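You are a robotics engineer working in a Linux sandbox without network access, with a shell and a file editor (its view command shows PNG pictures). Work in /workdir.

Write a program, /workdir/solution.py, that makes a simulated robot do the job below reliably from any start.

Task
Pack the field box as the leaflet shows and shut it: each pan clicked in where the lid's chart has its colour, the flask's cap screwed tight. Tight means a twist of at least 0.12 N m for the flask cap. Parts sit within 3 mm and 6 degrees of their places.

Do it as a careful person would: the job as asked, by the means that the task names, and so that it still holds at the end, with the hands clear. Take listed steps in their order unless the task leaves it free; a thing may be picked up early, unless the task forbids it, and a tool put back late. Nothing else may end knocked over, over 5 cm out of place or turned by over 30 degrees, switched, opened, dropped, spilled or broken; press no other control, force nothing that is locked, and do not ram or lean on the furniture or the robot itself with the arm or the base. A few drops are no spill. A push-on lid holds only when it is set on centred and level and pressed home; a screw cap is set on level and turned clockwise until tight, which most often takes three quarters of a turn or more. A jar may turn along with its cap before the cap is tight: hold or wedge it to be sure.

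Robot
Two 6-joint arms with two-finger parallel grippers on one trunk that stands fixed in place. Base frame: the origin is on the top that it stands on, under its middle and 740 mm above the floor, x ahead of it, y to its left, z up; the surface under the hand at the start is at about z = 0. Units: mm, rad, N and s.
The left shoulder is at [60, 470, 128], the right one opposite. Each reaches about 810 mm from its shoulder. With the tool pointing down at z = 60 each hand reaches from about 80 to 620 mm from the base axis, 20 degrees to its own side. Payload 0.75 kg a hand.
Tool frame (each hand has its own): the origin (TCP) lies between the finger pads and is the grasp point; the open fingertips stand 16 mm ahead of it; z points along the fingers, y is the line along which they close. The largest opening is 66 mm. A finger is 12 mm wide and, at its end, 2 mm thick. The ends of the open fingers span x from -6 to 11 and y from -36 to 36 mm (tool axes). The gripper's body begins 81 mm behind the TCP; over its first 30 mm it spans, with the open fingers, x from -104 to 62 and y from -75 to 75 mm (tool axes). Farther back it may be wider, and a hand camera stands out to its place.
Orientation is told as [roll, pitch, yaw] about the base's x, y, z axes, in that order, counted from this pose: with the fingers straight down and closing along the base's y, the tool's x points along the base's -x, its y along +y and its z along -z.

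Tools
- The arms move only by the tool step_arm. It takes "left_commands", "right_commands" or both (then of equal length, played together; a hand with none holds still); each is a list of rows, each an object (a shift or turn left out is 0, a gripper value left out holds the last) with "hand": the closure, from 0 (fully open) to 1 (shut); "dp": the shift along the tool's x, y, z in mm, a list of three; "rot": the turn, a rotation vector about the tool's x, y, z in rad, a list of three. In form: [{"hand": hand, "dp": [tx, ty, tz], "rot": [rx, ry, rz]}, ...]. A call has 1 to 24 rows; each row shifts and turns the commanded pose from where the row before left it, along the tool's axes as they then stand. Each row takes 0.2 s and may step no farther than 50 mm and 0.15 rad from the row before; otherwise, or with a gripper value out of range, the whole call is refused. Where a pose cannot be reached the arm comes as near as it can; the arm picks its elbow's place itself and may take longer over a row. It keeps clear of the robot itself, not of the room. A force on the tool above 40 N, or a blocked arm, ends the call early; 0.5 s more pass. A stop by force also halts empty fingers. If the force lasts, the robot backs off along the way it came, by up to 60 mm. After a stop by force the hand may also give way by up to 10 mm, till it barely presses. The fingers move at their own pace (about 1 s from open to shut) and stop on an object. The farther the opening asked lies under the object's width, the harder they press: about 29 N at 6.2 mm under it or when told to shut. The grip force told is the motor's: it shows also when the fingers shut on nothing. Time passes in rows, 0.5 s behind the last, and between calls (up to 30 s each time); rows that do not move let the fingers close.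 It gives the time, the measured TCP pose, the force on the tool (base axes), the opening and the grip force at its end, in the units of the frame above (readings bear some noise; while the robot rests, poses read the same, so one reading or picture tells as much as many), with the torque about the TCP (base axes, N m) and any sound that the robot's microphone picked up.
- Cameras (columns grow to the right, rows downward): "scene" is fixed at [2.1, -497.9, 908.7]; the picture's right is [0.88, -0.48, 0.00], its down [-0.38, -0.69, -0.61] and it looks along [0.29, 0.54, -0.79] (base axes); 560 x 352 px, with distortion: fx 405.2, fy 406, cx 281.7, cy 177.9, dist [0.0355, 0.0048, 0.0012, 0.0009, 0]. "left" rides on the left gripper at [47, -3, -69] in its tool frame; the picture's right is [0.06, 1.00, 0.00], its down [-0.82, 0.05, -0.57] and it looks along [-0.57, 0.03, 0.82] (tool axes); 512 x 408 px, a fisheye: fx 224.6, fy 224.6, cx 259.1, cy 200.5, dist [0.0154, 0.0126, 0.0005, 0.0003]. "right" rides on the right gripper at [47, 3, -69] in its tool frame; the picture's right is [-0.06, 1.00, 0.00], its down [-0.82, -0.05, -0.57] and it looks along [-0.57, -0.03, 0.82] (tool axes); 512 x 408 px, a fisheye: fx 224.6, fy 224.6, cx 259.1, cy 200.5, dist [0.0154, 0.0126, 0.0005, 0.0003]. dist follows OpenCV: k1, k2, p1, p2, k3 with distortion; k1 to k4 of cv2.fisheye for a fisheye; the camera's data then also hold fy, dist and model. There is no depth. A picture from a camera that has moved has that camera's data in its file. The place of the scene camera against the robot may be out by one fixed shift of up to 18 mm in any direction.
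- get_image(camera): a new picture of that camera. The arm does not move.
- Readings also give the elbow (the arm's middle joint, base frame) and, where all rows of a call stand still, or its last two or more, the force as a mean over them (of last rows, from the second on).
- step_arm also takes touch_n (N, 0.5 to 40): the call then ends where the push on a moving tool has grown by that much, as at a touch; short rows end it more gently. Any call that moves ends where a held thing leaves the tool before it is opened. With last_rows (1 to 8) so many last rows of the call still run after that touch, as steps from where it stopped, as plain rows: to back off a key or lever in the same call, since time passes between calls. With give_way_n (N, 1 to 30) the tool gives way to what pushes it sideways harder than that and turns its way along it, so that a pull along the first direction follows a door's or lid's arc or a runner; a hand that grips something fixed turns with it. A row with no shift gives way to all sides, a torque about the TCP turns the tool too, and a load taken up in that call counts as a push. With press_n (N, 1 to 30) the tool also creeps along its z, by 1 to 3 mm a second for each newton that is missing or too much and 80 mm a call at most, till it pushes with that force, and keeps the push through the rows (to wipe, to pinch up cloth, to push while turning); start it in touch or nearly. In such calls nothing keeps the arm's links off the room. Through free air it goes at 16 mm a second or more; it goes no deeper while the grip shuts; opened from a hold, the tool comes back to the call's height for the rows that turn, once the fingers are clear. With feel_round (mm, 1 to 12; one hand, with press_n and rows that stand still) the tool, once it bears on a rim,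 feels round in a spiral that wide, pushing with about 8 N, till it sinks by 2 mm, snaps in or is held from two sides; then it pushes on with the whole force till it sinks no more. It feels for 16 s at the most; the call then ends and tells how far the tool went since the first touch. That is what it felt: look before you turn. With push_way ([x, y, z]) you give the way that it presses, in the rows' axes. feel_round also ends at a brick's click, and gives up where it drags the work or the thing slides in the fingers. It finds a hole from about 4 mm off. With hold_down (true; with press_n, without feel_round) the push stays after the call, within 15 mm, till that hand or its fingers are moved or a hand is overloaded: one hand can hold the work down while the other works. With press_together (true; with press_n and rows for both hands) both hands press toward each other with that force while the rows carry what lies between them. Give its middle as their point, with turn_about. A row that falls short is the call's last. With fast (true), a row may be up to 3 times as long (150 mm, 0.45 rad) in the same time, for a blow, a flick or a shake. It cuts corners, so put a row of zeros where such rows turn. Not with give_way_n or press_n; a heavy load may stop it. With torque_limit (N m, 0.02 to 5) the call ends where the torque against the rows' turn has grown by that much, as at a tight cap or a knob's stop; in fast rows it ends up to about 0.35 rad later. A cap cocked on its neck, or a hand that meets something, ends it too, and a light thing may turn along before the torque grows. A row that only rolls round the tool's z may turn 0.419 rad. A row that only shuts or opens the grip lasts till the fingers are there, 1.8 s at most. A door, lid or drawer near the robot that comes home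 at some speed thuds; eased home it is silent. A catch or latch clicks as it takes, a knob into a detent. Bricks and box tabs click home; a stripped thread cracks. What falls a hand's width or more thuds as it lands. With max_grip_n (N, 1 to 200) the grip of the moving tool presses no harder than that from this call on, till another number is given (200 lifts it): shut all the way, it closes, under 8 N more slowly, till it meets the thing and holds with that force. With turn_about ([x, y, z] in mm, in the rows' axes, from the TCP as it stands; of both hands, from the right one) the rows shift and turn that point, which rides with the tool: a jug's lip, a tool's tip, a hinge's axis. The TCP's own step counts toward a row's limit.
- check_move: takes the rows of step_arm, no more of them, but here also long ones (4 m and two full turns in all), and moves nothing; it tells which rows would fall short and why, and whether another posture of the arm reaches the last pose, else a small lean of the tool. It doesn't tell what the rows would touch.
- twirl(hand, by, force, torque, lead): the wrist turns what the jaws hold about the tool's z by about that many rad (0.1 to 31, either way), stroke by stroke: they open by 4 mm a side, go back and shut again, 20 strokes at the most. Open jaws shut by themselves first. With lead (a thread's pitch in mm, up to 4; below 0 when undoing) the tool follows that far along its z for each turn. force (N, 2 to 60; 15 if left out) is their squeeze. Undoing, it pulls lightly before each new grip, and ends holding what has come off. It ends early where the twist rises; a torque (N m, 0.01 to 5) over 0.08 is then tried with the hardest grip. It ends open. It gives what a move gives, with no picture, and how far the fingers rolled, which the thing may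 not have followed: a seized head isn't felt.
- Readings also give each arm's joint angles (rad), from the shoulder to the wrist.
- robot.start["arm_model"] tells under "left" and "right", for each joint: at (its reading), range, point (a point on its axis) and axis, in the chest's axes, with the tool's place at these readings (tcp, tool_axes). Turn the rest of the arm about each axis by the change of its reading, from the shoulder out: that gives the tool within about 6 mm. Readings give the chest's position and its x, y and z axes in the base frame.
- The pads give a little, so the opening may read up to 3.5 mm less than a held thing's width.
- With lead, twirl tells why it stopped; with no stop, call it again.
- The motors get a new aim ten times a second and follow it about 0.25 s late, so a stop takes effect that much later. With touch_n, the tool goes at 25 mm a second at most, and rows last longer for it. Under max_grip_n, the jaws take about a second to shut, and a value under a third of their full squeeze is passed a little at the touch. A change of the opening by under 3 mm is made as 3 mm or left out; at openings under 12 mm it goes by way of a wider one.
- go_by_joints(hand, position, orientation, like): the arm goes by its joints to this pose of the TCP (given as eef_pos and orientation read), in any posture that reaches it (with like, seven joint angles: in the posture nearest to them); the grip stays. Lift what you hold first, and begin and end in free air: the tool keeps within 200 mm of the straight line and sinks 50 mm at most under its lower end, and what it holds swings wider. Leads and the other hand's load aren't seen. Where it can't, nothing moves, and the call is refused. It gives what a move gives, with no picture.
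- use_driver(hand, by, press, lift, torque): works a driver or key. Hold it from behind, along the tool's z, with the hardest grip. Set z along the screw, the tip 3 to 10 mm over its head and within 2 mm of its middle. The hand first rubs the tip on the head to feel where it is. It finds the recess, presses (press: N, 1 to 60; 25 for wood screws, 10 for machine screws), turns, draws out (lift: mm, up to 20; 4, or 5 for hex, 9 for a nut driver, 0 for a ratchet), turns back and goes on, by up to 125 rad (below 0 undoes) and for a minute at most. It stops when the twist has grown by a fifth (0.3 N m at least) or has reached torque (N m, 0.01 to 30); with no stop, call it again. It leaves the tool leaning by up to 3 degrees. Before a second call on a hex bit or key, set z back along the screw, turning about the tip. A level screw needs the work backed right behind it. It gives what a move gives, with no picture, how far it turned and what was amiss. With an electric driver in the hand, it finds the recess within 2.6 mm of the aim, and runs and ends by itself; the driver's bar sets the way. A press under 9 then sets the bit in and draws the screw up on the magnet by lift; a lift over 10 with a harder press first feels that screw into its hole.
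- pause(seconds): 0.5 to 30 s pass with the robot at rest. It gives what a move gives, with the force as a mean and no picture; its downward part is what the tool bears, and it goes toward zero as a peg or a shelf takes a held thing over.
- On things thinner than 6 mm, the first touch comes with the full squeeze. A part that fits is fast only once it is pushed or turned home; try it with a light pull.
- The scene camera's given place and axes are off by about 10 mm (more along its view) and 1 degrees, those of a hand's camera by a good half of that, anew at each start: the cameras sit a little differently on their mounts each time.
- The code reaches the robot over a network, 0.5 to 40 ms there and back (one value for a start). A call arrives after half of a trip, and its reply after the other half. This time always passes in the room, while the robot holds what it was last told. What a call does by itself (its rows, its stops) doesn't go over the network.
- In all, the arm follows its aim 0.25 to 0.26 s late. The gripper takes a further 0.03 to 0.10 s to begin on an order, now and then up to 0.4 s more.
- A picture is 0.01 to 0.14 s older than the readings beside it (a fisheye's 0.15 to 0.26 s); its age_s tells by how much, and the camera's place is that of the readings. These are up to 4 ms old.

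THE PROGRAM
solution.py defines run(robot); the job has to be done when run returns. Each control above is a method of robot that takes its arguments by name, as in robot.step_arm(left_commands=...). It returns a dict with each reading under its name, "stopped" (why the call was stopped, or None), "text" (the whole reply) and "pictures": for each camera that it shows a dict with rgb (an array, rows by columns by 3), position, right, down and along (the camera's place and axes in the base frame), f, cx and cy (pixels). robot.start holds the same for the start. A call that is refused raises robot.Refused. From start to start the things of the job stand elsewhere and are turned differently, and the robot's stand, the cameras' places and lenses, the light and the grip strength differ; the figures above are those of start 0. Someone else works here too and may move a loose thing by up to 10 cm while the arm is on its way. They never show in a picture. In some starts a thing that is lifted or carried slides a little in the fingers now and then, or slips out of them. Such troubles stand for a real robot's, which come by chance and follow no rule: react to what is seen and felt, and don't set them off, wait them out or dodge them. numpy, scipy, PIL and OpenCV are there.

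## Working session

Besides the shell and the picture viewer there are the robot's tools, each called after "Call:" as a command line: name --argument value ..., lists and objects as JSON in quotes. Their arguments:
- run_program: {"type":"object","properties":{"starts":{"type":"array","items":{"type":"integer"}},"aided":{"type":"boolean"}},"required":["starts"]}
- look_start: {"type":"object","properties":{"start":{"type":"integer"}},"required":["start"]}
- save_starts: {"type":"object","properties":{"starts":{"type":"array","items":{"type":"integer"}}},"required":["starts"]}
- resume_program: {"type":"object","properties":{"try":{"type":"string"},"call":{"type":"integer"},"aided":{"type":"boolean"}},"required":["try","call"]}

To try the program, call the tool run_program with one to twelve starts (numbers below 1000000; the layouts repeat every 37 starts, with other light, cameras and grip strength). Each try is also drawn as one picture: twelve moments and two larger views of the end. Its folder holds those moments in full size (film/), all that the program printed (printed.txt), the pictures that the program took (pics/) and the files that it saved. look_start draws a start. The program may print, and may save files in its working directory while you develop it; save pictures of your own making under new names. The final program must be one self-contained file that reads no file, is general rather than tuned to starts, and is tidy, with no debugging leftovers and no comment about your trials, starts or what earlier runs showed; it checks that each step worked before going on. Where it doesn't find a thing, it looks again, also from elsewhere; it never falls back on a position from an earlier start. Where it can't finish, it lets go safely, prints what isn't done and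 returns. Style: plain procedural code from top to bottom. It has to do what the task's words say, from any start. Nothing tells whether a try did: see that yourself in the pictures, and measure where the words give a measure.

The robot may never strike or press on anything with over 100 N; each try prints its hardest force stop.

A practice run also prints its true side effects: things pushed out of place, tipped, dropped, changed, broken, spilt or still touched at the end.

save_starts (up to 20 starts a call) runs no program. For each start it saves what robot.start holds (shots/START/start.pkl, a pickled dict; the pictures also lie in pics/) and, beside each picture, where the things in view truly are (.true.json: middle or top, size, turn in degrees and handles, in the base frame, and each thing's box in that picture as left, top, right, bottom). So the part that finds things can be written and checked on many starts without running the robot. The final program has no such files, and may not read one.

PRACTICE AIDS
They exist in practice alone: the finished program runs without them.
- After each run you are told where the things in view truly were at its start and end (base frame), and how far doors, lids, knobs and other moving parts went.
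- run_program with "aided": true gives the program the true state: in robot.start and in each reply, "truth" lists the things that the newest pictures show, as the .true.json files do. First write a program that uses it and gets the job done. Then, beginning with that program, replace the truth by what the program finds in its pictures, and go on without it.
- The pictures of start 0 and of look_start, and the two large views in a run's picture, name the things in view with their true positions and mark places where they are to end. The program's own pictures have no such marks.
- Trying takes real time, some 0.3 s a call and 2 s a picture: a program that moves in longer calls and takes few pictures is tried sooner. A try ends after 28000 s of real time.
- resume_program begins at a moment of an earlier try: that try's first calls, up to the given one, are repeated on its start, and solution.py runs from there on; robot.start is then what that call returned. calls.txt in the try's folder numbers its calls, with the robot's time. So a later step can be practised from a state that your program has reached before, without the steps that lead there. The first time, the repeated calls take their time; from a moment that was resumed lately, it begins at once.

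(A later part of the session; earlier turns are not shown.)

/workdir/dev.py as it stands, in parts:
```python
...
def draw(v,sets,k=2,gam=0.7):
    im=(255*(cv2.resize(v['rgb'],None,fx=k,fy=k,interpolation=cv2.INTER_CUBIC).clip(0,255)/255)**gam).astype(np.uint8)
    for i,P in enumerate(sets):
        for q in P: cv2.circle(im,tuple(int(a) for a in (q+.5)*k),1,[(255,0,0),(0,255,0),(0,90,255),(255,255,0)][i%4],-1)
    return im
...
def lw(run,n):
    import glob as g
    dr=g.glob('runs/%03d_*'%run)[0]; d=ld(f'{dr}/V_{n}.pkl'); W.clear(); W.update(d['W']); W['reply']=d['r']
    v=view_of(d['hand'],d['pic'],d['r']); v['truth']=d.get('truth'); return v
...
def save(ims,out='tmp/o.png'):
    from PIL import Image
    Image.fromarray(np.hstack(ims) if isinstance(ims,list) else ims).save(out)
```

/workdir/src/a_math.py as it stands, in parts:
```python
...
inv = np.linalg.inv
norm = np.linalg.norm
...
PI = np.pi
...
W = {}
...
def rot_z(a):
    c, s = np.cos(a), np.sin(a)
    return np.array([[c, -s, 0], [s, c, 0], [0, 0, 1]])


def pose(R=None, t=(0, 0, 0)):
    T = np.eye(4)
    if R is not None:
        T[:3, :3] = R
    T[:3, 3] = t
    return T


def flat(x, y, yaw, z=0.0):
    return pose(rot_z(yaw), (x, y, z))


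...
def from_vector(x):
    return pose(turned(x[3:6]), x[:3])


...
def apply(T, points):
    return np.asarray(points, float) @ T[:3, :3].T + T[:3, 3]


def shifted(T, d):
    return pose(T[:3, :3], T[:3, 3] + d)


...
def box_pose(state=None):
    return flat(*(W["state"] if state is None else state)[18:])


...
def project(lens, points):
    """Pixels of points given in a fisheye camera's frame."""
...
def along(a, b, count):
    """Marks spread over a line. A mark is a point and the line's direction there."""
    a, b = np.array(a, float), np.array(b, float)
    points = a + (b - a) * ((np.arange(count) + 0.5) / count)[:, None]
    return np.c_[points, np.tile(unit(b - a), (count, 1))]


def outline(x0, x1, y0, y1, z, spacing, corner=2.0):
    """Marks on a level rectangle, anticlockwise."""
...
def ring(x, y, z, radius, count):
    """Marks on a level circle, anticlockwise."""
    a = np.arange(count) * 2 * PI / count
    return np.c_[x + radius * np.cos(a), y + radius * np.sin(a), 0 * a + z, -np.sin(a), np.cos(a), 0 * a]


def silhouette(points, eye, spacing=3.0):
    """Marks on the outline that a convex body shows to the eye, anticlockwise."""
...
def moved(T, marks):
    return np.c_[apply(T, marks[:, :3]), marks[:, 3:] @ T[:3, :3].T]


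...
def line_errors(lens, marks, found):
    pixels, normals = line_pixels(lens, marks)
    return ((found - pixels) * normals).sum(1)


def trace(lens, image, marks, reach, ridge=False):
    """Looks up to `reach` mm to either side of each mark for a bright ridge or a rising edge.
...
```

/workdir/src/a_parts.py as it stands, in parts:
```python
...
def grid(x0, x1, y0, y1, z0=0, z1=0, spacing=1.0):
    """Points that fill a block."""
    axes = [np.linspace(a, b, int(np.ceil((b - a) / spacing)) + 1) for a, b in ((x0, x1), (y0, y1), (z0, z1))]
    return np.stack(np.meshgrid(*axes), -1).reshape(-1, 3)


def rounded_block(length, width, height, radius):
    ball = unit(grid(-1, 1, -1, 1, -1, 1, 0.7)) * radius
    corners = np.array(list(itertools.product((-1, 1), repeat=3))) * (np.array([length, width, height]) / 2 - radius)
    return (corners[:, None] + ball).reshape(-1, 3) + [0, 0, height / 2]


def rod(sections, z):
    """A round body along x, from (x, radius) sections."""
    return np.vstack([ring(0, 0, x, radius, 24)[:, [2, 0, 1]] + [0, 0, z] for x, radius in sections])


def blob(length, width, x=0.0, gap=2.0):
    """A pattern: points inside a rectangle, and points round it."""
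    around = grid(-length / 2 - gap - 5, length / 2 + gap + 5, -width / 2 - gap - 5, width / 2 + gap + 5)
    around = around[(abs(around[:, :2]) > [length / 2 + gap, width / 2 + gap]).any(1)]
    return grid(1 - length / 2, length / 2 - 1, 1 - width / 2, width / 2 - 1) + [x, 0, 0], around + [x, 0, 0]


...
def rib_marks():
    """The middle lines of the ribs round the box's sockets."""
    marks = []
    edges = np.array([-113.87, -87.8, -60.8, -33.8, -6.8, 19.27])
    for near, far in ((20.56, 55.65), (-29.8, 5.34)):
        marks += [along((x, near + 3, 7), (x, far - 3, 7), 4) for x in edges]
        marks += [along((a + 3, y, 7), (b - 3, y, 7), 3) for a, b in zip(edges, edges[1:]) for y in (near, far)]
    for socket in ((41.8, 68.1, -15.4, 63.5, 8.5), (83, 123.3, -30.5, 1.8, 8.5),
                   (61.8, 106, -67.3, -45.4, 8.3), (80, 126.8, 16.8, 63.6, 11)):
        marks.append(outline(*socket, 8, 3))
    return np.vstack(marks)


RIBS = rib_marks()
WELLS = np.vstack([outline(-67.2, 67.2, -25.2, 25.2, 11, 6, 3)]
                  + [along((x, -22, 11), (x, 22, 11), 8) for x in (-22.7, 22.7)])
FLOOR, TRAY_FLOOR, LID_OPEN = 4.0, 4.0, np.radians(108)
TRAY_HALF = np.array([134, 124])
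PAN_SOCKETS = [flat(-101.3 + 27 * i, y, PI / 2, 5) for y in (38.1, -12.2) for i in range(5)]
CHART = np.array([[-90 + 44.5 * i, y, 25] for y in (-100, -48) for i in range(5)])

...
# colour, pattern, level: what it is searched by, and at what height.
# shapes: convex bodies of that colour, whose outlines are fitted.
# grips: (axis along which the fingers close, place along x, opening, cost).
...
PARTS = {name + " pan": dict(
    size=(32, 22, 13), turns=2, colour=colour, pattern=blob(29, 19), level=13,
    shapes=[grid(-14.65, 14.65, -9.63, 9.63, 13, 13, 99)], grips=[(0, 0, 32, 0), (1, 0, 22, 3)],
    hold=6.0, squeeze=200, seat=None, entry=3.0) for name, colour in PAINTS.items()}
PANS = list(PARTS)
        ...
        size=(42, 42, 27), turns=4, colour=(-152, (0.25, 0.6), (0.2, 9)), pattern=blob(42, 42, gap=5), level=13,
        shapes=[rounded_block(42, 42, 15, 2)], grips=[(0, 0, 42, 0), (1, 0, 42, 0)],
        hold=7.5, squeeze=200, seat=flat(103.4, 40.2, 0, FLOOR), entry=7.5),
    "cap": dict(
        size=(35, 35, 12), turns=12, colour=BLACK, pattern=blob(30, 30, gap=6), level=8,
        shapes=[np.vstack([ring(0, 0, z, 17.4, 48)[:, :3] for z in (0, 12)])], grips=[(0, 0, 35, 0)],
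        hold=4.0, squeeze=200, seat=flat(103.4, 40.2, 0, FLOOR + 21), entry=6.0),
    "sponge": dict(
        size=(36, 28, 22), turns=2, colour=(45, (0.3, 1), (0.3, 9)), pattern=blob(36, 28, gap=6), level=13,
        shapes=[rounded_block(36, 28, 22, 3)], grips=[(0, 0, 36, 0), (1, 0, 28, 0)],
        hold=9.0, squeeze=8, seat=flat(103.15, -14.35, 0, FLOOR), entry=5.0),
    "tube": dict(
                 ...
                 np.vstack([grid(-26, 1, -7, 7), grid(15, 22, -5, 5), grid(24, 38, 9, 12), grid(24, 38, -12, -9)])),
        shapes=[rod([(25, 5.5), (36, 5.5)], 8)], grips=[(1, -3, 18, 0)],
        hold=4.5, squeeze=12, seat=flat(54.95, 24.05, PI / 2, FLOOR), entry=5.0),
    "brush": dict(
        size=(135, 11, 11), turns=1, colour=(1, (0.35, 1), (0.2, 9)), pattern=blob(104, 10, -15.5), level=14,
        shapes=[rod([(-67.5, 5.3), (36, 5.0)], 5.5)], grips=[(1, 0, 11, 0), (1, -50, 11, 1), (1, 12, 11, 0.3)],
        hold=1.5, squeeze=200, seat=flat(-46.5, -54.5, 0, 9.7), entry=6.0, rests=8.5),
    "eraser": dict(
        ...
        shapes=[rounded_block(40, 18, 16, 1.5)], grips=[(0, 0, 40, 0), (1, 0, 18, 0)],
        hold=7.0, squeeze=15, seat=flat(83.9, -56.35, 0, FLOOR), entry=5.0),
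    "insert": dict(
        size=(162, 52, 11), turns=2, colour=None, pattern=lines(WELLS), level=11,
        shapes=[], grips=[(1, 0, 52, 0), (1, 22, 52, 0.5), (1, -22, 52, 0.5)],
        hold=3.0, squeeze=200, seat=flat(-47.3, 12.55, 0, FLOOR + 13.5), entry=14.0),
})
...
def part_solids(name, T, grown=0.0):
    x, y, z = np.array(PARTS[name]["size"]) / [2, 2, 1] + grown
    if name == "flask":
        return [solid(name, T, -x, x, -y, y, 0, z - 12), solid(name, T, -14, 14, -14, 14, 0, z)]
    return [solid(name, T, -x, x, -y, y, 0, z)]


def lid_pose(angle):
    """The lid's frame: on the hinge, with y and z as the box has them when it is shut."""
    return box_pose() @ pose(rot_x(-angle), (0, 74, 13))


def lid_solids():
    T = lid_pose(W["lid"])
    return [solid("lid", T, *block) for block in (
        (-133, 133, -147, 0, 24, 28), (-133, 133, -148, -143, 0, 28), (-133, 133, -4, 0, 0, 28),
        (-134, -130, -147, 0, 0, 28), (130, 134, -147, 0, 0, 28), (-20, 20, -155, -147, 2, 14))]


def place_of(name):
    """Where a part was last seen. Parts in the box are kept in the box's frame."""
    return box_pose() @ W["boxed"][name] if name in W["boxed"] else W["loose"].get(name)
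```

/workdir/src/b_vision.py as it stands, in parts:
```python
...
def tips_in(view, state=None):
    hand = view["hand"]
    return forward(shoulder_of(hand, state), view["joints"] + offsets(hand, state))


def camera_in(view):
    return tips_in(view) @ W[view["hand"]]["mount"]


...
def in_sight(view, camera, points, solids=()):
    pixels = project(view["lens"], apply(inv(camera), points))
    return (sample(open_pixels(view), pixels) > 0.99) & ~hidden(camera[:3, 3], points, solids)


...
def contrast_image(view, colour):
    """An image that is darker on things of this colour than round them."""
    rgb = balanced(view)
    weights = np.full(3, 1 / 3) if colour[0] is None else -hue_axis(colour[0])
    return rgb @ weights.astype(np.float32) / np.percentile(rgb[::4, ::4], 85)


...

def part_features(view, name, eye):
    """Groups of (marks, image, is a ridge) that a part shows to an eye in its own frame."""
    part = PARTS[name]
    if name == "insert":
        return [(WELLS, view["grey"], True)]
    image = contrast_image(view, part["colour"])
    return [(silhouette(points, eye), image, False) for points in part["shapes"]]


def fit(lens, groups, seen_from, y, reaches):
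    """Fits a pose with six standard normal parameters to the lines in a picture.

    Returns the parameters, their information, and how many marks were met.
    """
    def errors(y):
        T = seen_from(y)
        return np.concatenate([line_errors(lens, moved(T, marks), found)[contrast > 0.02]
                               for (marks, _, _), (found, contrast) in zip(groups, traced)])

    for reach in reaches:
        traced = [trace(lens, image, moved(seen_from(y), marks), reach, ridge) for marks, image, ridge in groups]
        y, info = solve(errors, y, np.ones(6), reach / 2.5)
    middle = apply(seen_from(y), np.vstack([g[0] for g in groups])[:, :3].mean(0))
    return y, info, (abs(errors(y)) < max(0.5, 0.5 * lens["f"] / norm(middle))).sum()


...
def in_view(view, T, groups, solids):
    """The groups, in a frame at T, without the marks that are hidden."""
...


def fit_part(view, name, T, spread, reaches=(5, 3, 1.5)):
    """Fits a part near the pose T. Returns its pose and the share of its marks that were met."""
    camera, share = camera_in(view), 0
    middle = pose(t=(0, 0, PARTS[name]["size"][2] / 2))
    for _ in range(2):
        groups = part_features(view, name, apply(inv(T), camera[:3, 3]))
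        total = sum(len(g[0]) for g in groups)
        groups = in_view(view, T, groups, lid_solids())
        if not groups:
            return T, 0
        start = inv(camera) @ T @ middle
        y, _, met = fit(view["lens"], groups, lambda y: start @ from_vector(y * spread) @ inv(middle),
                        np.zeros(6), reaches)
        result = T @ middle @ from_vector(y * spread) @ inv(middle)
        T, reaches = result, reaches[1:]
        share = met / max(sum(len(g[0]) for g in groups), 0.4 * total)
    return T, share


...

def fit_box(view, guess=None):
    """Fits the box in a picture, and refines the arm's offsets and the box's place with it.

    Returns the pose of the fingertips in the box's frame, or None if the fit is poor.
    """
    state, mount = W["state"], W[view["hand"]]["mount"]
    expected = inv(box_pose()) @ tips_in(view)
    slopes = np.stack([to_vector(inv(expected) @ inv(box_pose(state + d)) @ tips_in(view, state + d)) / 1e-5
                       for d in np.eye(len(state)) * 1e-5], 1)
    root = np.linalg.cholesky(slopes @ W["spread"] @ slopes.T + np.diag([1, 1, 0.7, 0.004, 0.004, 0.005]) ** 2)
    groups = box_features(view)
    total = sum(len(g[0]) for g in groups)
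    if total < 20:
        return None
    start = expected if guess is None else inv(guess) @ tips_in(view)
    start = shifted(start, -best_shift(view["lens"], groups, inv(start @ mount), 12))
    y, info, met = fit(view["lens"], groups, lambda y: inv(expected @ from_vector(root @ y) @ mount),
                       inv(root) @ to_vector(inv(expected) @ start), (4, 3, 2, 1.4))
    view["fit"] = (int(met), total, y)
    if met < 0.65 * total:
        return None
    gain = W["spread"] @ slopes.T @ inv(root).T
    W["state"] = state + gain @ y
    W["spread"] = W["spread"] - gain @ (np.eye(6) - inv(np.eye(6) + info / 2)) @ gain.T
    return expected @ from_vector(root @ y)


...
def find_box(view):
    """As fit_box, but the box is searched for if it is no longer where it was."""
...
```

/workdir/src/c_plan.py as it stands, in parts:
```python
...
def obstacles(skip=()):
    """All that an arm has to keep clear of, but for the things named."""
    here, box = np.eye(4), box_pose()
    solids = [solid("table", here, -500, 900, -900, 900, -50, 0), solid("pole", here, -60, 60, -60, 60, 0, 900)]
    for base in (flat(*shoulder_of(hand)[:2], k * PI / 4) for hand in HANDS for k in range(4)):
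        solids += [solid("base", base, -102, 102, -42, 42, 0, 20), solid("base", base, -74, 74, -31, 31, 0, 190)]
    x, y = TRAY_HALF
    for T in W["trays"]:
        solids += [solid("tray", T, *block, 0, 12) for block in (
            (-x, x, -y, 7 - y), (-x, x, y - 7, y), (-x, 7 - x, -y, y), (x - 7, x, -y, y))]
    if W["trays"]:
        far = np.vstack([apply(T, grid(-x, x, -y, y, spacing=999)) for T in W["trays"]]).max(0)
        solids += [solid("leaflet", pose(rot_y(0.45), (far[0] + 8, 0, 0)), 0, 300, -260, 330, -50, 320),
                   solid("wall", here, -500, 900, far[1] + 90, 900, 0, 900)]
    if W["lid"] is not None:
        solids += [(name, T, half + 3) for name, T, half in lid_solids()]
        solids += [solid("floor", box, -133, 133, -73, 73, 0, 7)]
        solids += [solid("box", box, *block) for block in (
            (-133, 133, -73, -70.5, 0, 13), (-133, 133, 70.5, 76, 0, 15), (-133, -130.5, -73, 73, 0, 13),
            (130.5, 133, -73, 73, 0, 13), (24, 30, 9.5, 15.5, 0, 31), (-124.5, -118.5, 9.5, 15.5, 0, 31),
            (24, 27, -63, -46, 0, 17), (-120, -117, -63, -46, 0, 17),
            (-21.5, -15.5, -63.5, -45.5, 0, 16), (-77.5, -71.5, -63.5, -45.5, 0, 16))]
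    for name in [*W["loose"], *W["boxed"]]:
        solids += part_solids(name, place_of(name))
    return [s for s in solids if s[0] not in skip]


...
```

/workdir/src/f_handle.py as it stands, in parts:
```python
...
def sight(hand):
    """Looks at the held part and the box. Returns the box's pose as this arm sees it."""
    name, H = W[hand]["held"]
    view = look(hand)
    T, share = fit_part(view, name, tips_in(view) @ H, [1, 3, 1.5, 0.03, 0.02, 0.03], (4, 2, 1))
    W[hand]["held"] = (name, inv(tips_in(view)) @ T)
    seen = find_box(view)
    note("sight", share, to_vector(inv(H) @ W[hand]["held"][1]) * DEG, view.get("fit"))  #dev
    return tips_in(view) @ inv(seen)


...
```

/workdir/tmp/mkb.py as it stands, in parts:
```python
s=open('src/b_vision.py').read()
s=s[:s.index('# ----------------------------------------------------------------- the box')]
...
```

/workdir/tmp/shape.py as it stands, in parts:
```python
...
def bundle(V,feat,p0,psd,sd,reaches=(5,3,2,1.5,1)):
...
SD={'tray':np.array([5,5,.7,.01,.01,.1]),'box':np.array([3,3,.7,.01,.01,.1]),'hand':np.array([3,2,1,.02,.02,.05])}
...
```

View /workdir/tmp/o.png

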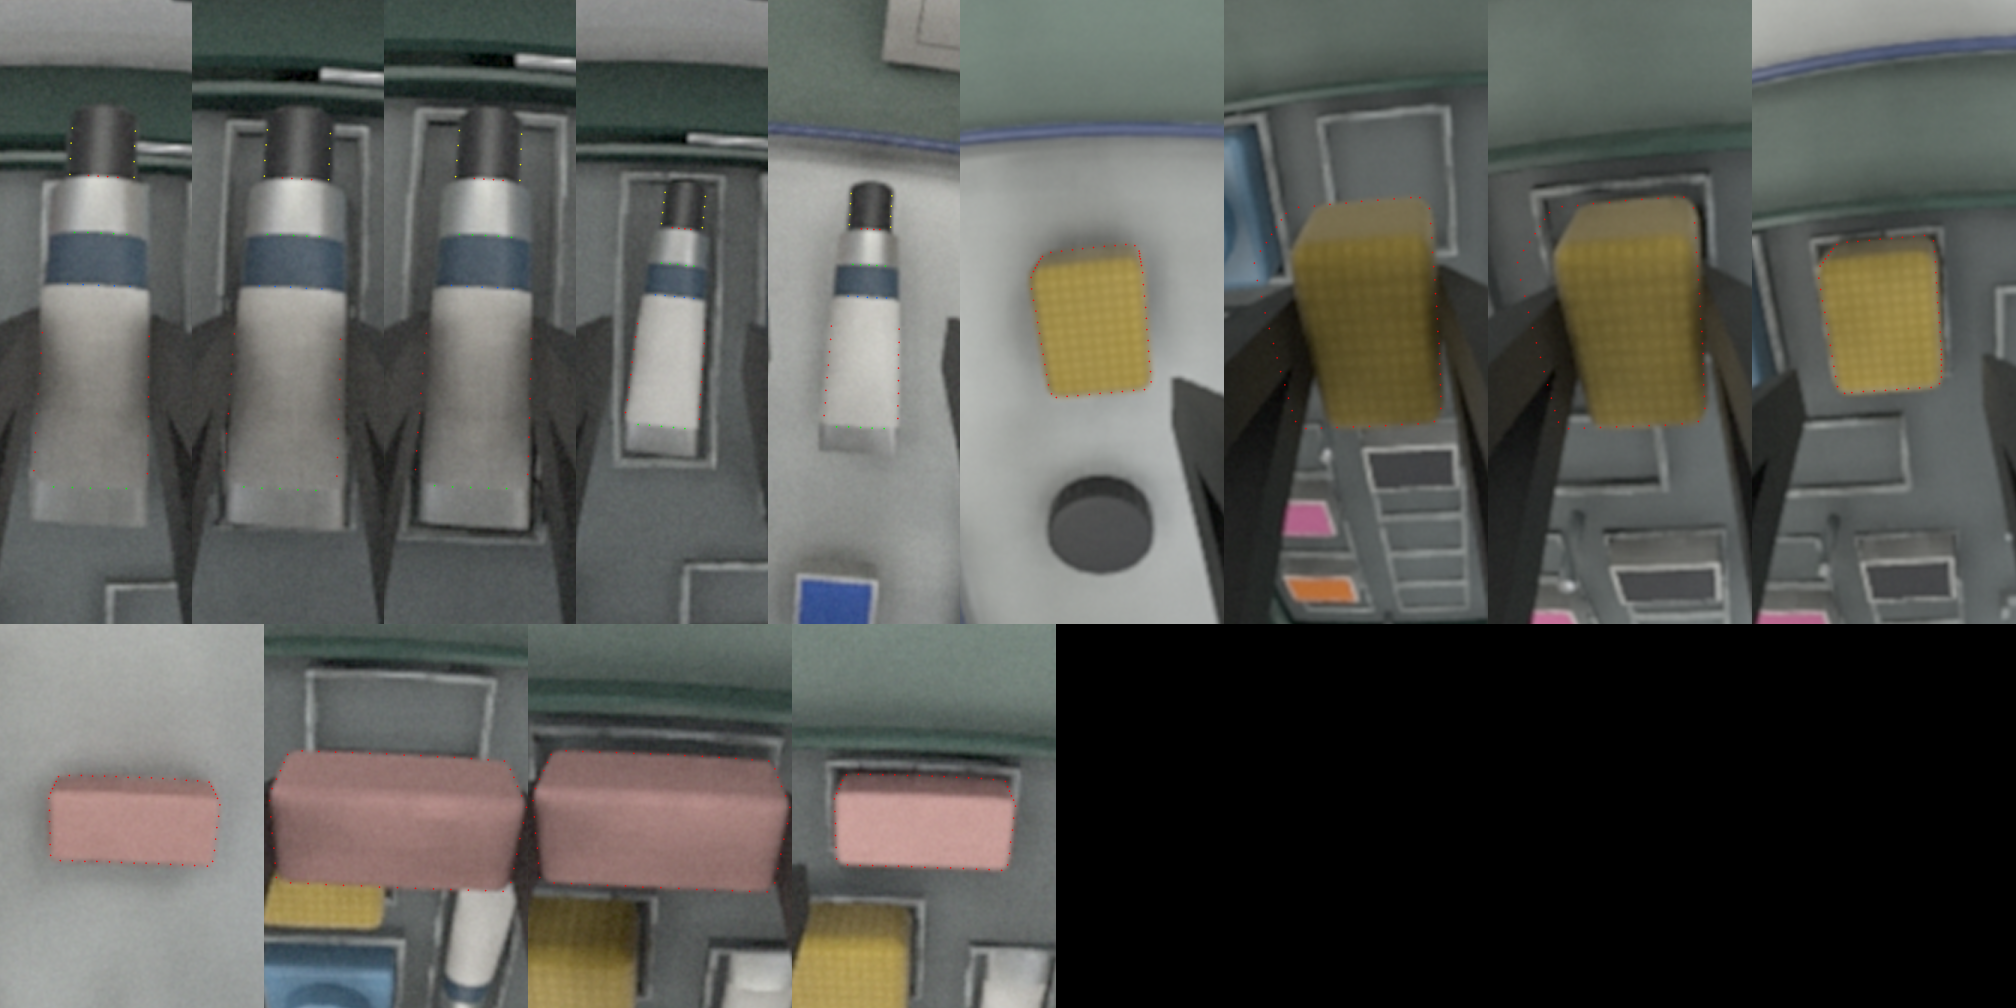

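```bash
cd /workdir && python3 - <<'E'
import re
p='src/a_parts.py'; s=open(p).read()
s=s.replace("FLOOR, TRAY_FLOOR, LID_OPEN = 4.0, 4.0,","FLOOR, TRAY_FLOOR, LID_OPEN = 5.0, 4.0,")
s=s.replace("""        shapes=[rounded_block(42, 42, 15, 2)], grips""","""        shapes=[rounded_block(42, 42, 15, 2)], edges=ring(0, 0, 27, 13, 24), grips""")
s=s.replace("""        shapes=[rod([(25, 5.5), (36, 5.5)], 8)], grips=[(1, -3, 18, 0)],""","""        edges=np.vstack([along((23, 3, 15.8), (23, -3, 15.8), 4), along((14, -5, 15.3), (14, 5, 15.3), 5),
                         along((6.1, 6, 14), (6.1, -6, 14), 5), along((-28, -8, 4), (-28, 8, 4), 5),
                         along((24, -5.3, 9), (35, -5.3, 9), 4), along((35, 5.3, 9), (24, 5.3, 9), 4),
                         along((0, -8.7, 8), (-27, -10, 5), 8), along((-27, 10, 5), (0, 8.7, 8), 8)]),
        grips=[(1, -3, 18, 0)],""")
s=s.replace("""        shapes=[rod([(-67.5, 5.3), (36, 5.0)], 5.5)], grips""","""        shapes=[rod([(-67.5, 3), (-65, 4.9), (33, 5.45)], 5.5)],
        edges=along((35, -2.5, 10.5), (35, 2.5, 10.5), 4),
        grips""")
open(p,'w').write(s)
E
cat > tmp/s3.py <<'E'
src=open('tmp/shape.py').read().split("if __name__")[0]; exec(src)
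V=[]
for n in (7,9,14,17,22,27,32,44,46,47,49):
    v=lw(21,n); seen=find_box(v)
    if seen is None: continue
    T=tips_in(v)@inv(seen); V.append(dict(v=v,C=inv(camera_in(v))@T,kind='box',T=T,W=dict(W)))
SD['box']=np.array([.01,.01,.01,1e-4,1e-4,1e-4])
def f(p,eye,v):
    x0,x1,y0,y1,X0,X1,Y0,Y1,Z,a,b=p
    if 'keep' not in v:
        m=outline(-130,130,-70,70,5,10,4); T=box_pose(); held=W[v['hand']]['held']
        solids=lid_solids()+(part_solids(held[0],tips_in(v)@held[1],3) if held else [])+sum((part_solids(n,place_of(n),2.5) for n in W['boxed']),[])
        ok=in_sight(v,camera_in(v),apply(T,m[:,:3]),solids)
        inner=((eye-m[:,:3])*np.cross([0,0,1],m[:,3:])).sum(1)/eye[2]>0.2
        v['keep']=(ok&inner,in_sight(v,camera_in(v),apply(T,m[:,:3]+[0,0,8]),solids))
    m=outline(-130,130,-70,70,5,10,4)
    def st(m,x0,x1,y0,y1,z):
        m=m.copy(); m[:,0]=np.where(m[:,0]<-129.9,x0,np.where(m[:,0]>129.9,x1,m[:,0])); m[:,1]=np.where(m[:,1]<-69.9,y0,np.where(m[:,1]>69.9,y1,m[:,1])); m[:,2]=z; return m
    G=[((st(m,x0,x1,y0,y1,5)*[1,1,1,-1,-1,-1])[v['keep'][0]],v['grey'],False),(st(m,X0,X1,Y0,Y1,Z)[v['keep'][1]],v['grey'],True)]
    return [g for g in G if len(g[0])]
for a in V: W.clear(); W.update(a['W']); f(np.ones(11),inv(a['C'])[:3,3],a['v'])
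CROP=(250,200)
ims=bundle(V,f,[-130,130,-70,70,-131.5,131.5,-71.5,71.5,13,0,0],[2]*11,SD,reaches=(3,2,1.5))
ims=[cv2.resize(i,None,fx=.33,fy=.33,interpolation=cv2.INTER_AREA) for i in ims]
for a in V:
    W.clear(); W.update(a['W']); v=a['v']; out=[]
    for m,im,r in f([-130,130,-70,70,-131.5,131.5,-71.5,71.5,13,0,0],inv(a['C'])[:3,3],v):
        fo,c=trace(v['lens'],im,moved(a['C'],m),2,r); out.append((len(c),np.median(c).round(3),np.std(line_errors(v['lens'],moved(a['C'],m),fo)).round(2)))
    print(out)
save(np.vstack([np.hstack(ims[:3]),np.hstack(ims[-6:-3]),np.hstack(ims[-3:])]))
E
python3 tmp/s3.py | grep -v '^box'
```

```text
p [-132.05  128.61  -72.04   68.03 -132.85  130.65  -73.73   69.57   12.71    0.      0.  ]
[(40, np.float64(0.0), np.float64(2.05)), (69, np.float64(0.115), np.float64(1.87))]
[(17, np.float64(0.0), np.float64(1.35)), (51, np.float64(0.074), np.float64(2.23))]
[(38, np.float64(0.326), np.float64(2.72)), (51, np.float32(0.179), np.float64(1.79))]
[(34, np.float64(0.0), np.float64(5.19)), (32, np.float32(0.272), np.float64(3.03))]
[(36, np.float64(0.346), np.float64(4.46)), (35, np.float32(0.201), np.float64(3.39))]
[(20, np.float64(0.323), np.float64(1.77)), (55, np.float32(0.175), np.float64(1.7))]
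[(25, np.float64(0.343), np.float64(1.71)), (39, np.float64(0.155), np.float64(2.79))]
[(10, np.float64(0.349), np.float64(1.67)), (27, np.float32(0.19), np.float64(3.95))]
[(14, np.float64(0.383), np.float64(1.47)), (43, np.float32(0.0), np.float64(4.23))]
[(9, np.float64(0.391), np.float64(3.13)), (31, np.float32(0.0), np.float64(5.46))]
[(14, np.float64(0.294), np.float64(2.91)), (40, np.float32(0.003), np.float64(4.03))]
```

View /workdir/tmp/o.png

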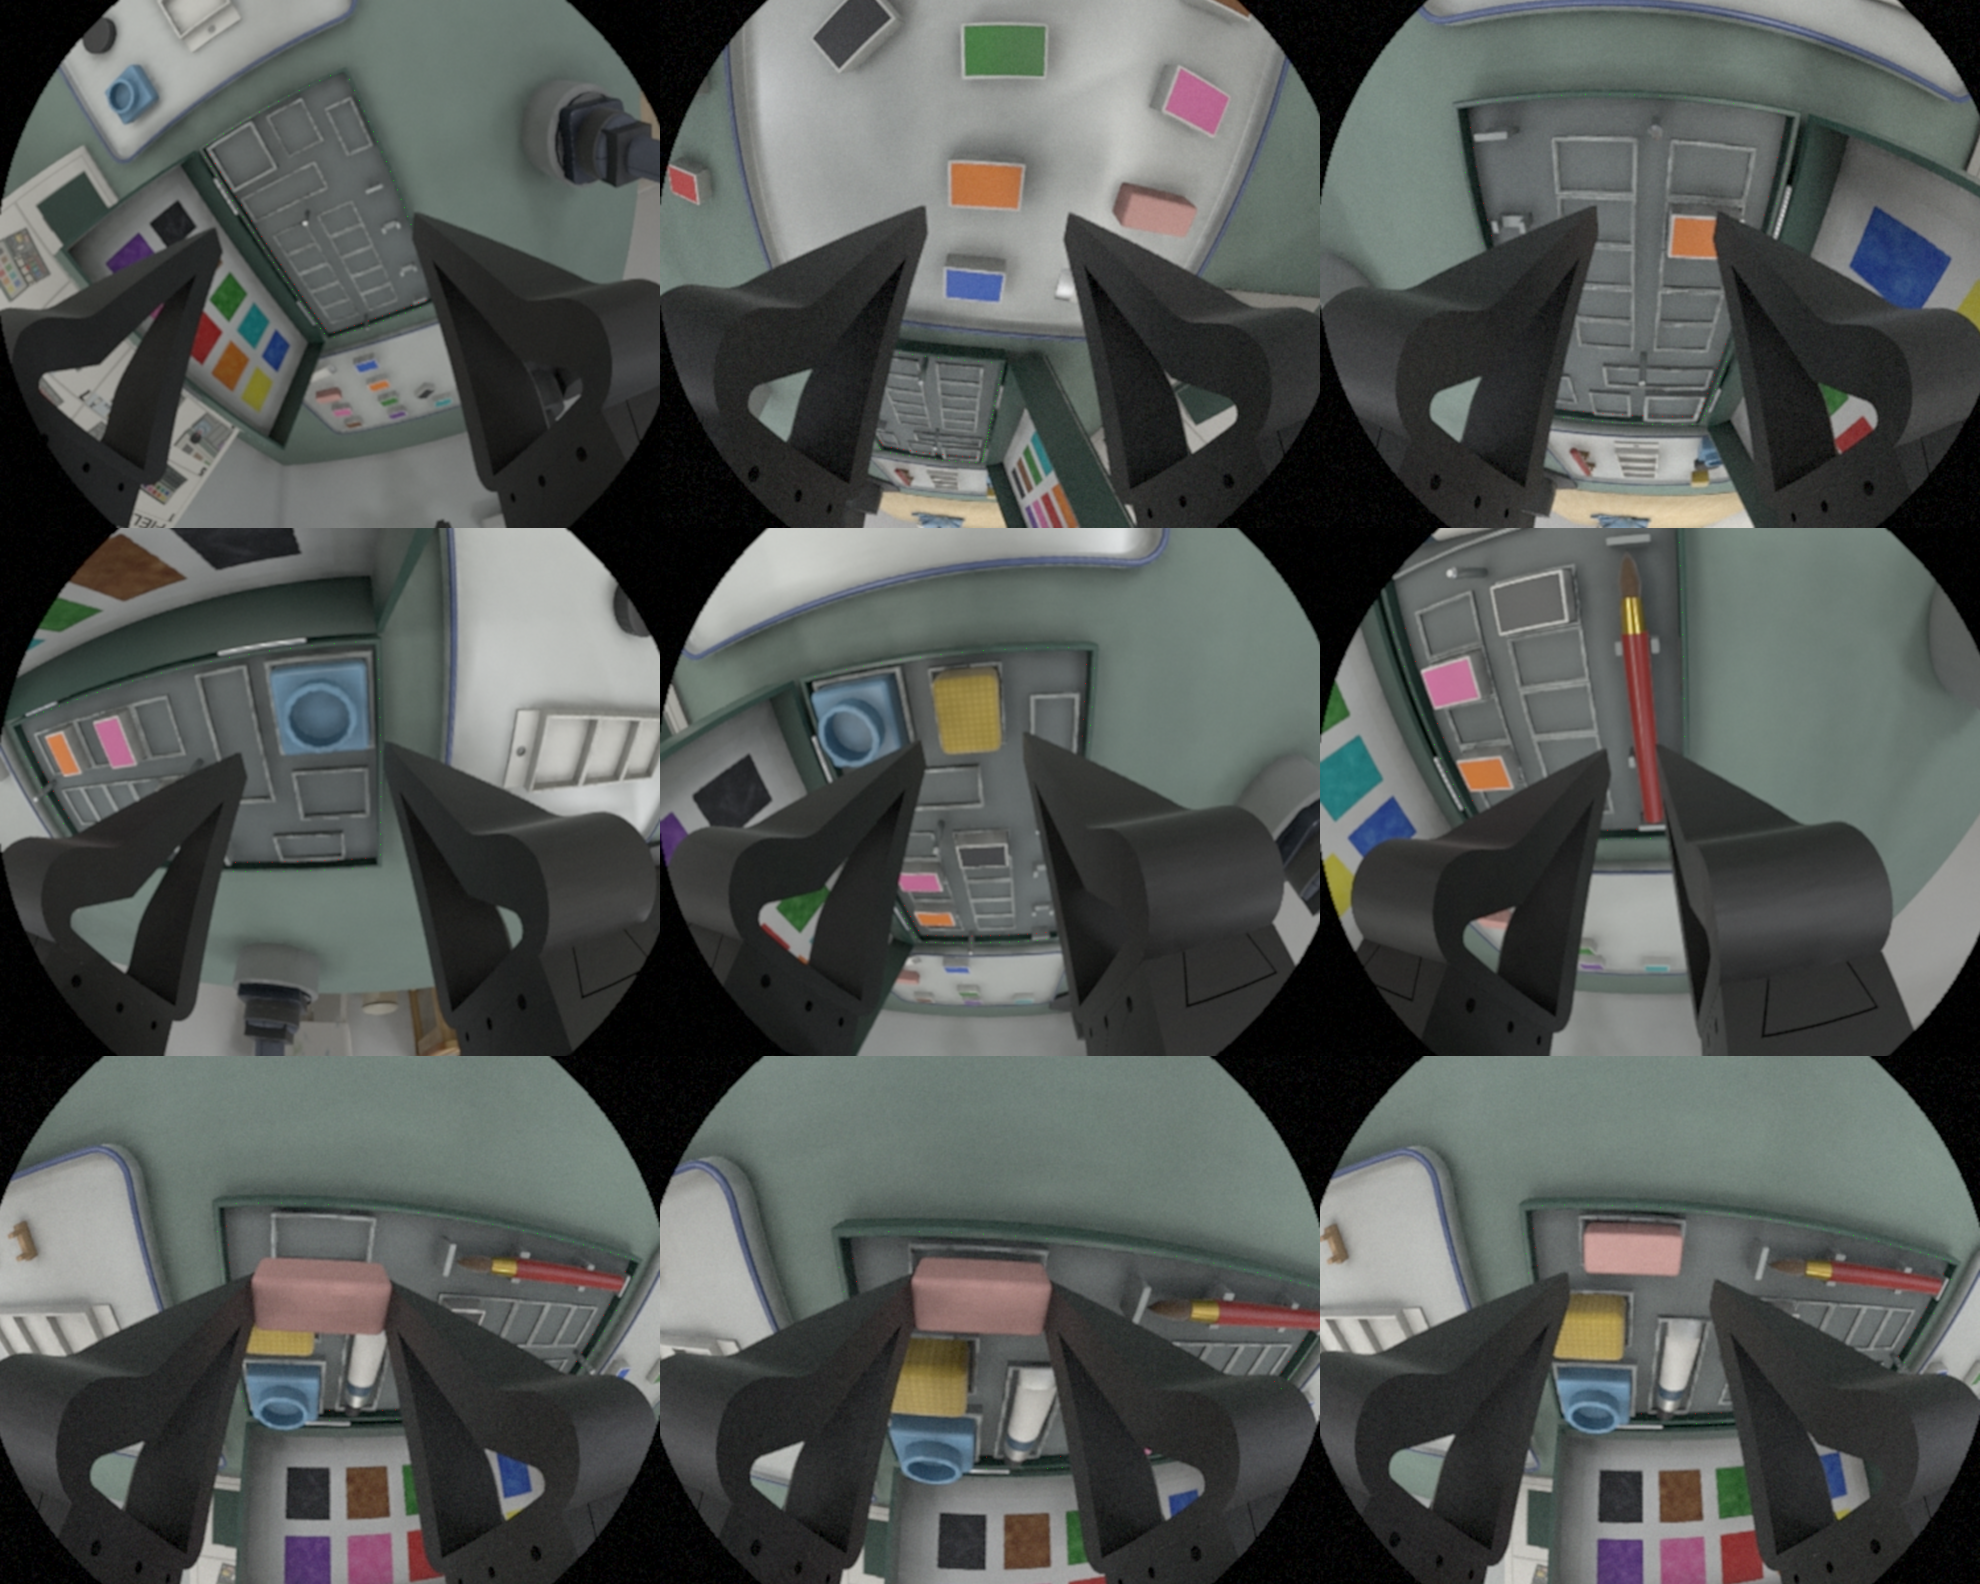

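```bash
cd /workdir && cp -r src tmp/src_v1 && python3 - <<'E'
p='src/a_parts.py'; s=open(p).read()
def rep(a,b):
    global s
    assert a in s, a
    s=s.replace(a,b)
rep("[-113.87, -87.8, -60.8, -33.8, -6.8, 19.27]","[-112.8, -86.7, -59.7, -32.7, -5.7, 20.4]")
rep("((20.56, 55.65), (-29.8, 5.34))","((22.6, 57.7), (-27.7, 7.4))")
rep("((41.8, 68.1, -15.4, 63.5, 8.5), (83, 123.3, -30.5, 1.8, 8.5),","((42.9, 69.2, -13.4, 65.6, 8.5), (84.1, 124.4, -28.5, 3.9, 8.5),")
rep("(61.8, 106, -67.3, -45.4, 8.3), (80, 126.8, 16.8, 63.6, 11))","(62.9, 107.1, -65.3, -43.3, 8.3), (81.1, 127.9, 18.9, 65.7, 11))")
rep("RIBS = rib_marks()\n","RIBS = rib_marks()\nWALL_FEET = outline(-130.3, 130.3, -70, 70, 5, 10, 4) * [1, 1, 1, -1, -1, -1]\n")
rep("flat(-101.3 + 27 * i, y, PI / 2, 5) for y in (38.1, -12.2)","flat(-100.2 + 27 * i, y, PI / 2, FLOOR) for y in (40.15, -10.15)")
rep("[-90 + 44.5 * i, y, 25]","[-89 + 44.5 * i, y, 25]")
rep("flat(103.4, 40.2, 0, FLOOR)","flat(104.5, 42.3, 0, FLOOR)")
rep("flat(103.4, 40.2, 0, FLOOR + 21)","flat(104.5, 42.3, 0, FLOOR + 17)")
rep("flat(103.15, -14.35, 0, FLOOR)","flat(104.25, -12.3, 0, FLOOR)")
rep("flat(54.95, 24.05, PI / 2, FLOOR)","flat(56.05, 26.1, PI / 2, FLOOR)")
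rep("flat(-46.5, -54.5, 0, 9.7)","flat(-45.4, -52.4, 0, 10)")
rep("flat(83.9, -56.35, 0, FLOOR)","flat(85, -54.3, 0, FLOOR)")
rep("flat(-47.3, 12.55, 0, FLOOR + 13.5)","flat(-46.2, 14.6, 0, FLOOR + 13)")
rep("hold=7.5, squeeze=200, seat=flat(104.5, 42.3, 0, FLOOR), entry=7.5","hold=8.0, squeeze=200, seat=flat(104.5, 42.3, 0, FLOOR), entry=6.5")
rep("(0, 74, 13)","(0, 76, 13)")
rep("""        size=(36, 28, 22), turns=2, colour=(45, (0.3, 1), (0.3, 9)), pattern=blob(36, 28, gap=6), level=13,
        shapes=[rounded_block(36, 28, 22, 3)],""","""        size=(36, 28, 22), turns=2, colour=(45, (0.3, 1), (0.3, 9)), pattern=blob(36, 28, gap=6), level=13,
        shapes=[rounded_block(35.3, 27.3, 22.5, 3)],""")
rep("""        shapes=[], grips=[(1, 0, 52, 0)""","""        ridges=WELLS, grips=[(1, 0, 52, 0)""")
s=s.replace("shapes=[grid(-14.65, 14.65, -9.63, 9.63, 13, 13, 99)]","body=grid(-14.65, 14.65, -9.63, 9.63, 13, 13, 99)")
import re
s=re.sub(r"shapes=\[(rounded_block\([^)]*\))\]",r"body=\1",s)
rep("shapes=[np.vstack([ring(0, 0, z, 17.4, 48)[:, :3] for z in (0, 12)])]","body=np.vstack([ring(0, 0, z, 17.4, 48)[:, :3] for z in (0, 12)])")
rep("shapes=[rod([(-67.5, 3), (-65, 4.9), (33, 5.45)], 5.5)]","body=rod([(-67.5, 3), (-65, 4.9), (33, 5.45)], 5.5)")
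rep("# shapes: convex bodies of that colour, whose outlines are fitted.","# body: a convex body of that colour.  edges, ridges: lines on it.  These are fitted.")
open(p,'w').write(s)

p='src/c_plan.py'; s=open(p).read()
rep("""(-133, 133, -73, -70.5, 0, 13), (-133, 133, 70.5, 76, 0, 15), (-133, -130.5, -73, 73, 0, 13),
            (130.5, 133, -73, 73, 0, 13), (24, 30, 9.5, 15.5, 0, 31), (-124.5, -118.5, 9.5, 15.5, 0, 31),
            (24, 27, -63, -46, 0, 17), (-120, -117, -63, -46, 0, 17),
            (-21.5, -15.5, -63.5, -45.5, 0, 16), (-77.5, -71.5, -63.5, -45.5, 0, 16))]""",
"""(-133, 133, -73, -70, 0, 13), (-133, 133, 70, 78, 0, 15), (-133, -130, -73, 73, 0, 13),
            (130, 133, -73, 73, 0, 13), (25, 31, 11.5, 17.5, 0, 31), (-123.5, -117.5, 11.5, 17.5, 0, 31),
            (25, 28, -61, -44, 0, 17), (-119, -116, -61, -44, 0, 17),
            (-20.5, -14.5, -61.5, -43.5, 0, 16), (-76.5, -70.5, -61.5, -43.5, 0, 16))]""")
open(p,'w').write(s)

p='src/b_vision.py'; s=open(p).read()
a=s.index("def part_features"); b=s.index("def fit(lens")
s=s[:a]+'''def part_features(view, name, eye, scale=1):
    """Groups of (marks, image, is a ridge) that a part shows to an eye in its own frame."""
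    part = PARTS[name]
    groups = [(part[kind], view["grey"], kind == "ridges") for kind in ("edges", "ridges") if kind in part]
    if "body" in part:
        groups.append((silhouette(part["body"] * scale, eye), contrast_image(view, part["colour"]), False))
    return groups


'''+s[b:]
a=s.index("def fit_part"); b=s.index("def fit_box")
s=s[:a]+'''def fit_part(view, name, T, spread, reaches=(5, 3, 1.5), held=False):
    """Fits a part near the pose T. Returns its pose and the share of its marks that were met.

    `spread` is how far it may be off, in its own axes or, if it is held, in the hand's.
    """
    camera, share, scale = camera_in(view), 0, 1
    middle = pose((inv(T) @ tips_in(view))[:3, :3] if held else None, (0, 0, PARTS[name]["size"][2] / 2))
    if held and name == "sponge":
        scale = np.where(abs(middle[:3, 1]) > 0.7, (view["opening"] - 3.4) / np.array(PARTS[name]["size"]), 1)
    start, y = T @ middle, np.zeros(6)

    def placed(y):
        return start @ from_vector(y * spread) @ inv(middle)

    for reaches in (reaches, reaches[1:]):
        groups = part_features(view, name, apply(inv(placed(y)), camera[:3, 3]), scale)
        total = sum(len(g[0]) for g in groups)
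        groups = in_view(view, placed(y), groups, lid_solids() + covers(name))
        if not groups:
            return T, 0
        y, _, met = fit(view["lens"], groups, lambda y: inv(camera) @ placed(y), y, reaches)
        share = met / max(sum(len(g[0]) for g in groups), 0.4 * total)
    return placed(y), share


def covers(name):
    """The packed parts that may hide a part, but for pans from each other."""
    return [s for other in W["boxed"] if other != name and not (other in PANS and name in PANS)
            for s in part_solids(other, place_of(other), 0.5 if other in PANS else 2.5)]


def box_features(view):
    """The ribs, walls and packed parts that should be in sight, in the box's frame."""
    box, held = box_pose(), W[view["hand"]]["held"]
    eye = apply(inv(box), camera_in(view)[:3, 3])
    solids = lid_solids() + (part_solids(held[0], tips_in(view) @ held[1], 3) if held else [])
    facing = ((eye - WALL_FEET[:, :3]) * np.cross(WALL_FEET[:, 3:], [0, 0, 1])).sum(1) > 0.3 * eye[2]
    groups = in_view(view, box, [(RIBS, view["grey"], True), (WALL_FEET[facing], view["grey"], False)],
                     sum((part_solids(name, place_of(name), 2.5) for name in W["boxed"]), solids))
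    for name, T in W["boxed"].items():
        features = [(moved(T, marks[::2]), image, ridge)
                    for marks, image, ridge in part_features(view, name, apply(inv(T), eye))]
        groups += in_view(view, box, features, solids + covers(name))
    return groups


'''+s[b:]
open(p,'w').write(s)
p='src/f_handle.py'; s=open(p).read()
rep("[1, 3, 1.5, 0.03, 0.02, 0.03], (4, 2, 1))","[3, 0.8, 1.5, 0.02, 0.03, 0.03], (4, 2, 1), True)")
open(p,'w').write(s)
E
cat > tmp/t1.py <<'E'
exec(open('dev.py').read())
D=[1,1,1,57.3,57.3,57.3]
def lw2(n):
    v=lw(21,n); W['state'][18:20]+=(rot_z(W['state'][20])@[-1.1,-2.05,0])[:2]
    for k in W['boxed']: W['boxed'][k]=shifted(W['boxed'][k],np.array([1.1,2.05,0 if k in PANS or k=='brush' else 1]))
    return v
for n in range(10,50):
    v=lw2(n); h=v['hand']; out=[n]
    if W[h]['held']:
        name,H=W[h]['held']; T,sh=fit_part(v,name,tips_in(v)@H,[3,.8,1.5,.02,.03,.03],(4,2,1),True); W[h]['held']=(name,inv(tips_in(v))@T)
        out+=[name,round(sh,2),W[h]['held'][1][:3,3]]
    if norm(tips_in(v)[:2,3]-W['state'][18:20])<150:
        t=time.time(); seen=fit_box(v); out+=[v.get('fit'),round(time.time()-t,2)]
        if W[h]['held'] and seen is not None:
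            b=[x for x in v['truth'] if x['name']=='field box']; tr=[x for x in v['truth'] if name in x['name']]
            if b and tr: out+=['err',apply(seen@W[h]['held'][1],[0,0,PARTS[name]['size'][2]/2])-apply(inv(flat(*b[0]['centre'][:2],np.radians(b[0]['yaw']))),tr[0]['centre'])]
        print(*out)
E
python3 tmp/t1.py
```

```text
10 tangerine pan 1.0 [3.29 0.01 5.07] (129, 154, array([ 0.23,  1.26, -0.16,  0.81,  0.14, -0.83])) 0.06 err [-0.73 -0.51  0.38]
11 tangerine pan 1.0 [ 3.27 -0.    5.08] (124, 150, array([ 0.3 ,  0.86,  0.15,  1.5 ,  0.09, -0.56])) 0.06 err [ 0.22 -0.46 -0.48]
12 tangerine pan 1.0 [ 3.76 -0.03  3.52] (120, 148, array([ 0.42,  0.33,  0.4 ,  1.32, -0.03, -0.42])) 0.06 err [-0.61  0.13  0.95]
13 tangerine pan 1.0 [ 3.78 -0.04  3.49] (126, 152, array([ 0.79, -0.73,  0.37,  0.95, -0.27, -1.22])) 0.05 err [-0.46  0.99  0.62]
14 (157, 197, array([ 0.91, -1.04, -0.47,  0.2 ,  0.25, -0.95])) 0.11
16 opera pan 1.0 [ 3.27 -0.01  5.86] (145, 165, array([ 0.45, -0.16,  0.08,  0.55, -0.21, -0.51])) 0.09 err [-0.42  0.84  0.81]
17 opera pan 1.0 [3.22 0.01 5.91] (113, 137, array([ 0.69,  0.09,  0.41,  1.45, -0.07, -0.64])) 0.08 err [-0.26  0.74 -0.24]
18 (172, 198, array([-0.09, -0.37,  0.2 ,  0.57, -0.23,  0.15])) 0.14
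20 black pan 1.0 [3.87 0.01 6.39] (127, 140, array([ 0.43, -0.1 ,  0.52,  0.13,  0.33,  0.03])) 0.09
21 black pan 1.0 [3.84 0.09 6.5 ] (105, 118, array([ 0.35,  0.01,  0.41,  0.19,  0.55, -1.42])) 0.09
22 (147, 159, array([-0.52, -0.35,  1.56,  0.51,  0.07,  0.03])) 0.14
24 flask 0.67 [2.84 0.07 9.6 ] (117, 127, array([-0.88,  1.17,  0.92, -0.71, -0.21, -0.72])) 0.09 err [ 1.3  -1.07 -2.1 ]
25 flask 0.44 [ 2.52 -0.16  7.46] (90, 98, array([-0.28,  0.27,  0.6 , -0.47, -0.46, -0.03])) 0.09 err [ 0.51 -1.18 -0.36]
26 flask 0.39 [ 2.28 -0.25  8.05] (82, 95, array([-0.04,  0.25,  0.48, -0.33, -0.13,  0.44])) 0.09 err [ 0.74 -1.85 -0.95]
27 (151, 198, array([-0.68, -0.08,  0.64, -0.6 , -0.15,  0.  ])) 0.16
29 sponge 0.59 [3.65 0.18 6.09] (98, 144, array([-0.22,  0.1 , -0.38, -0.83, -0.59, -0.18])) 0.12 err [ 0.92 -1.09  0.28]
30 sponge 0.53 [ 3.14 -1.89  6.88] (98, 133, array([ 0.66,  0.04, -0.41, -0.77, -0.27, -0.44])) 0.12 err [ 1.13  0.17 -1.03]
31 sponge 0.54 [ 3.09 -2.    6.8 ] (90, 122, array([ 0.69,  0.48, -0.29, -0.33, -0.12, -0.03])) 0.12 err [ 0.96  0.3  -1.02]
32 (126, 207, array([ 0.41, -0.53, -0.2 , -0.95,  0.52, -0.52])) 0.18
34 tube 0.8 [ 3.49 -0.14  4.81] (132, 158, array([-0.18, -0.44,  0.9 ,  0.95,  0.46,  1.33])) 0.14 err [-0.32 -1.64 -0.14]
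35 tube 0.8 [3.56 0.12 4.92] (105, 133, array([-0.6 , -0.4 ,  0.54,  1.21,  0.76,  1.21])) 0.14 err [ 0.55 -1.24 -0.82]
36 tube 0.89 [ 3.47 -0.16  5.17] (101, 130, array([-0.45,  0.04,  0.42,  0.73,  1.05,  1.19])) 0.14 err [ 0.31 -0.89 -1.18]
37 tube 0.83 [3.54 0.52 4.46] (98, 129, array([-0.3 , -0.1 ,  0.14,  0.69,  0.83,  1.  ])) 0.15 err [ 0.55 -0.99 -0.57]
38 tube 0.82 [3.45 0.23 4.73] (97, 125, array([-0.46, -0.04, -0.06,  0.8 ,  0.38,  0.8 ])) 0.15 err [ 1.15 -1.22 -1.  ]
39 (151, 197, array([-0.04,  0.94,  0.76,  0.68,  0.78, -0.22])) 0.17
41 brush 0.89 [ 2.08 -0.36 -0.3 ] (86, 97, array([ 0.15,  0.31, -0.56, -1.07,  0.43, -0.47])) 0.11 err [-2.47  0.16 -0.64]
42 brush 0.91 [ 2.4  -0.22 -1.1 ] (67, 73, array([ 0.25,  0.22, -0.24, -0.81,  0.68, -0.48])) 0.09 err [-1.27 -0.07 -0.35]
43 brush 0.91 [ 2.67 -0.27 -1.08] (56, 65, array([ 0.22,  0.12,  0.11, -0.5 ,  0.51, -0.58])) 0.09 err [-1.22 -0.   -1.24]
44 (118, 135, array([-0.08, -0.26, -0.08, -0.49,  0.71,  0.06])) 0.15
46 eraser 0.72 [ 3.23 -0.54  5.95] (103, 149, array([-0.6 , -0.56, -0.35,  0.68, -0.59, -0.12])) 0.15 err [ 0.66 -0.41 -0.43]
47 eraser 0.87 [ 3.38 -0.48  5.93] (78, 132, array([-0.08,  0.43, -0.74,  2.16, -1.13, -0.26])) 0.13
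48 eraser 0.9 [ 3.17 -0.27  6.23] (66, 127, array([-0.26,  0.08, -1.49,  1.83, -1.8 , -0.12])) 0.14
49 (119, 189, array([-0.2 ,  0.62, -0.53,  2.17, -1.  ,  0.28])) 0.19
```

```bash
cd /workdir && cat > tmp/t2.py <<'E'
exec(open('tmp/t1.py').read().split("for n in range(10")[0])
def crop(v,im,c,rx=110,ry=110,k=4):
    c=np.clip(np.round(c).astype(int),[rx,ry],[512-rx,408-ry]); return im[(c[1]-ry)*k:(c[1]+ry)*k,(c[0]-rx)*k:(c[0]+rx)*k]
ims=[]
for n in (25,30,46):
    v=lw2(n); h=v['hand']; name,H=W[h]['held']; H=H.copy(); H[:2,3]=[3.5,0]
    T,sh=fit_part(v,name,tips_in(v)@H,[3,.8,1.5,.02,.03,.03],(4,2,1),True); print(sh,(inv(tips_in(v))@T)[:3,3])
    sc=np.array([1,(v['opening']-3.4)/28,1]) if name=='sponge' else 1
    G=part_features(v,name,apply(inv(T),camera_in(v)[:3,3]),sc); C=inv(camera_in(v))@T
    a=np.vstack([project(v['lens'],moved(C,g[0])[:,:3]) for g in G]); tr=[trace(v['lens'],g[1],moved(C,g[0]),2,g[2]) for g in G]
    b=np.vstack([f[c>0.02] for f,c in tr])
    ims.append(crop(v,draw(v,[a,b],4),a.mean(0),80,80))
save(ims)
E
python3 tmp/t2.py
```

```text
0.4444444444444444 [ 2.51 -0.16  7.47]
0.5 [ 3.69 -0.54  5.77]
0.7241379310344828 [ 3.23 -0.54  5.95]
```

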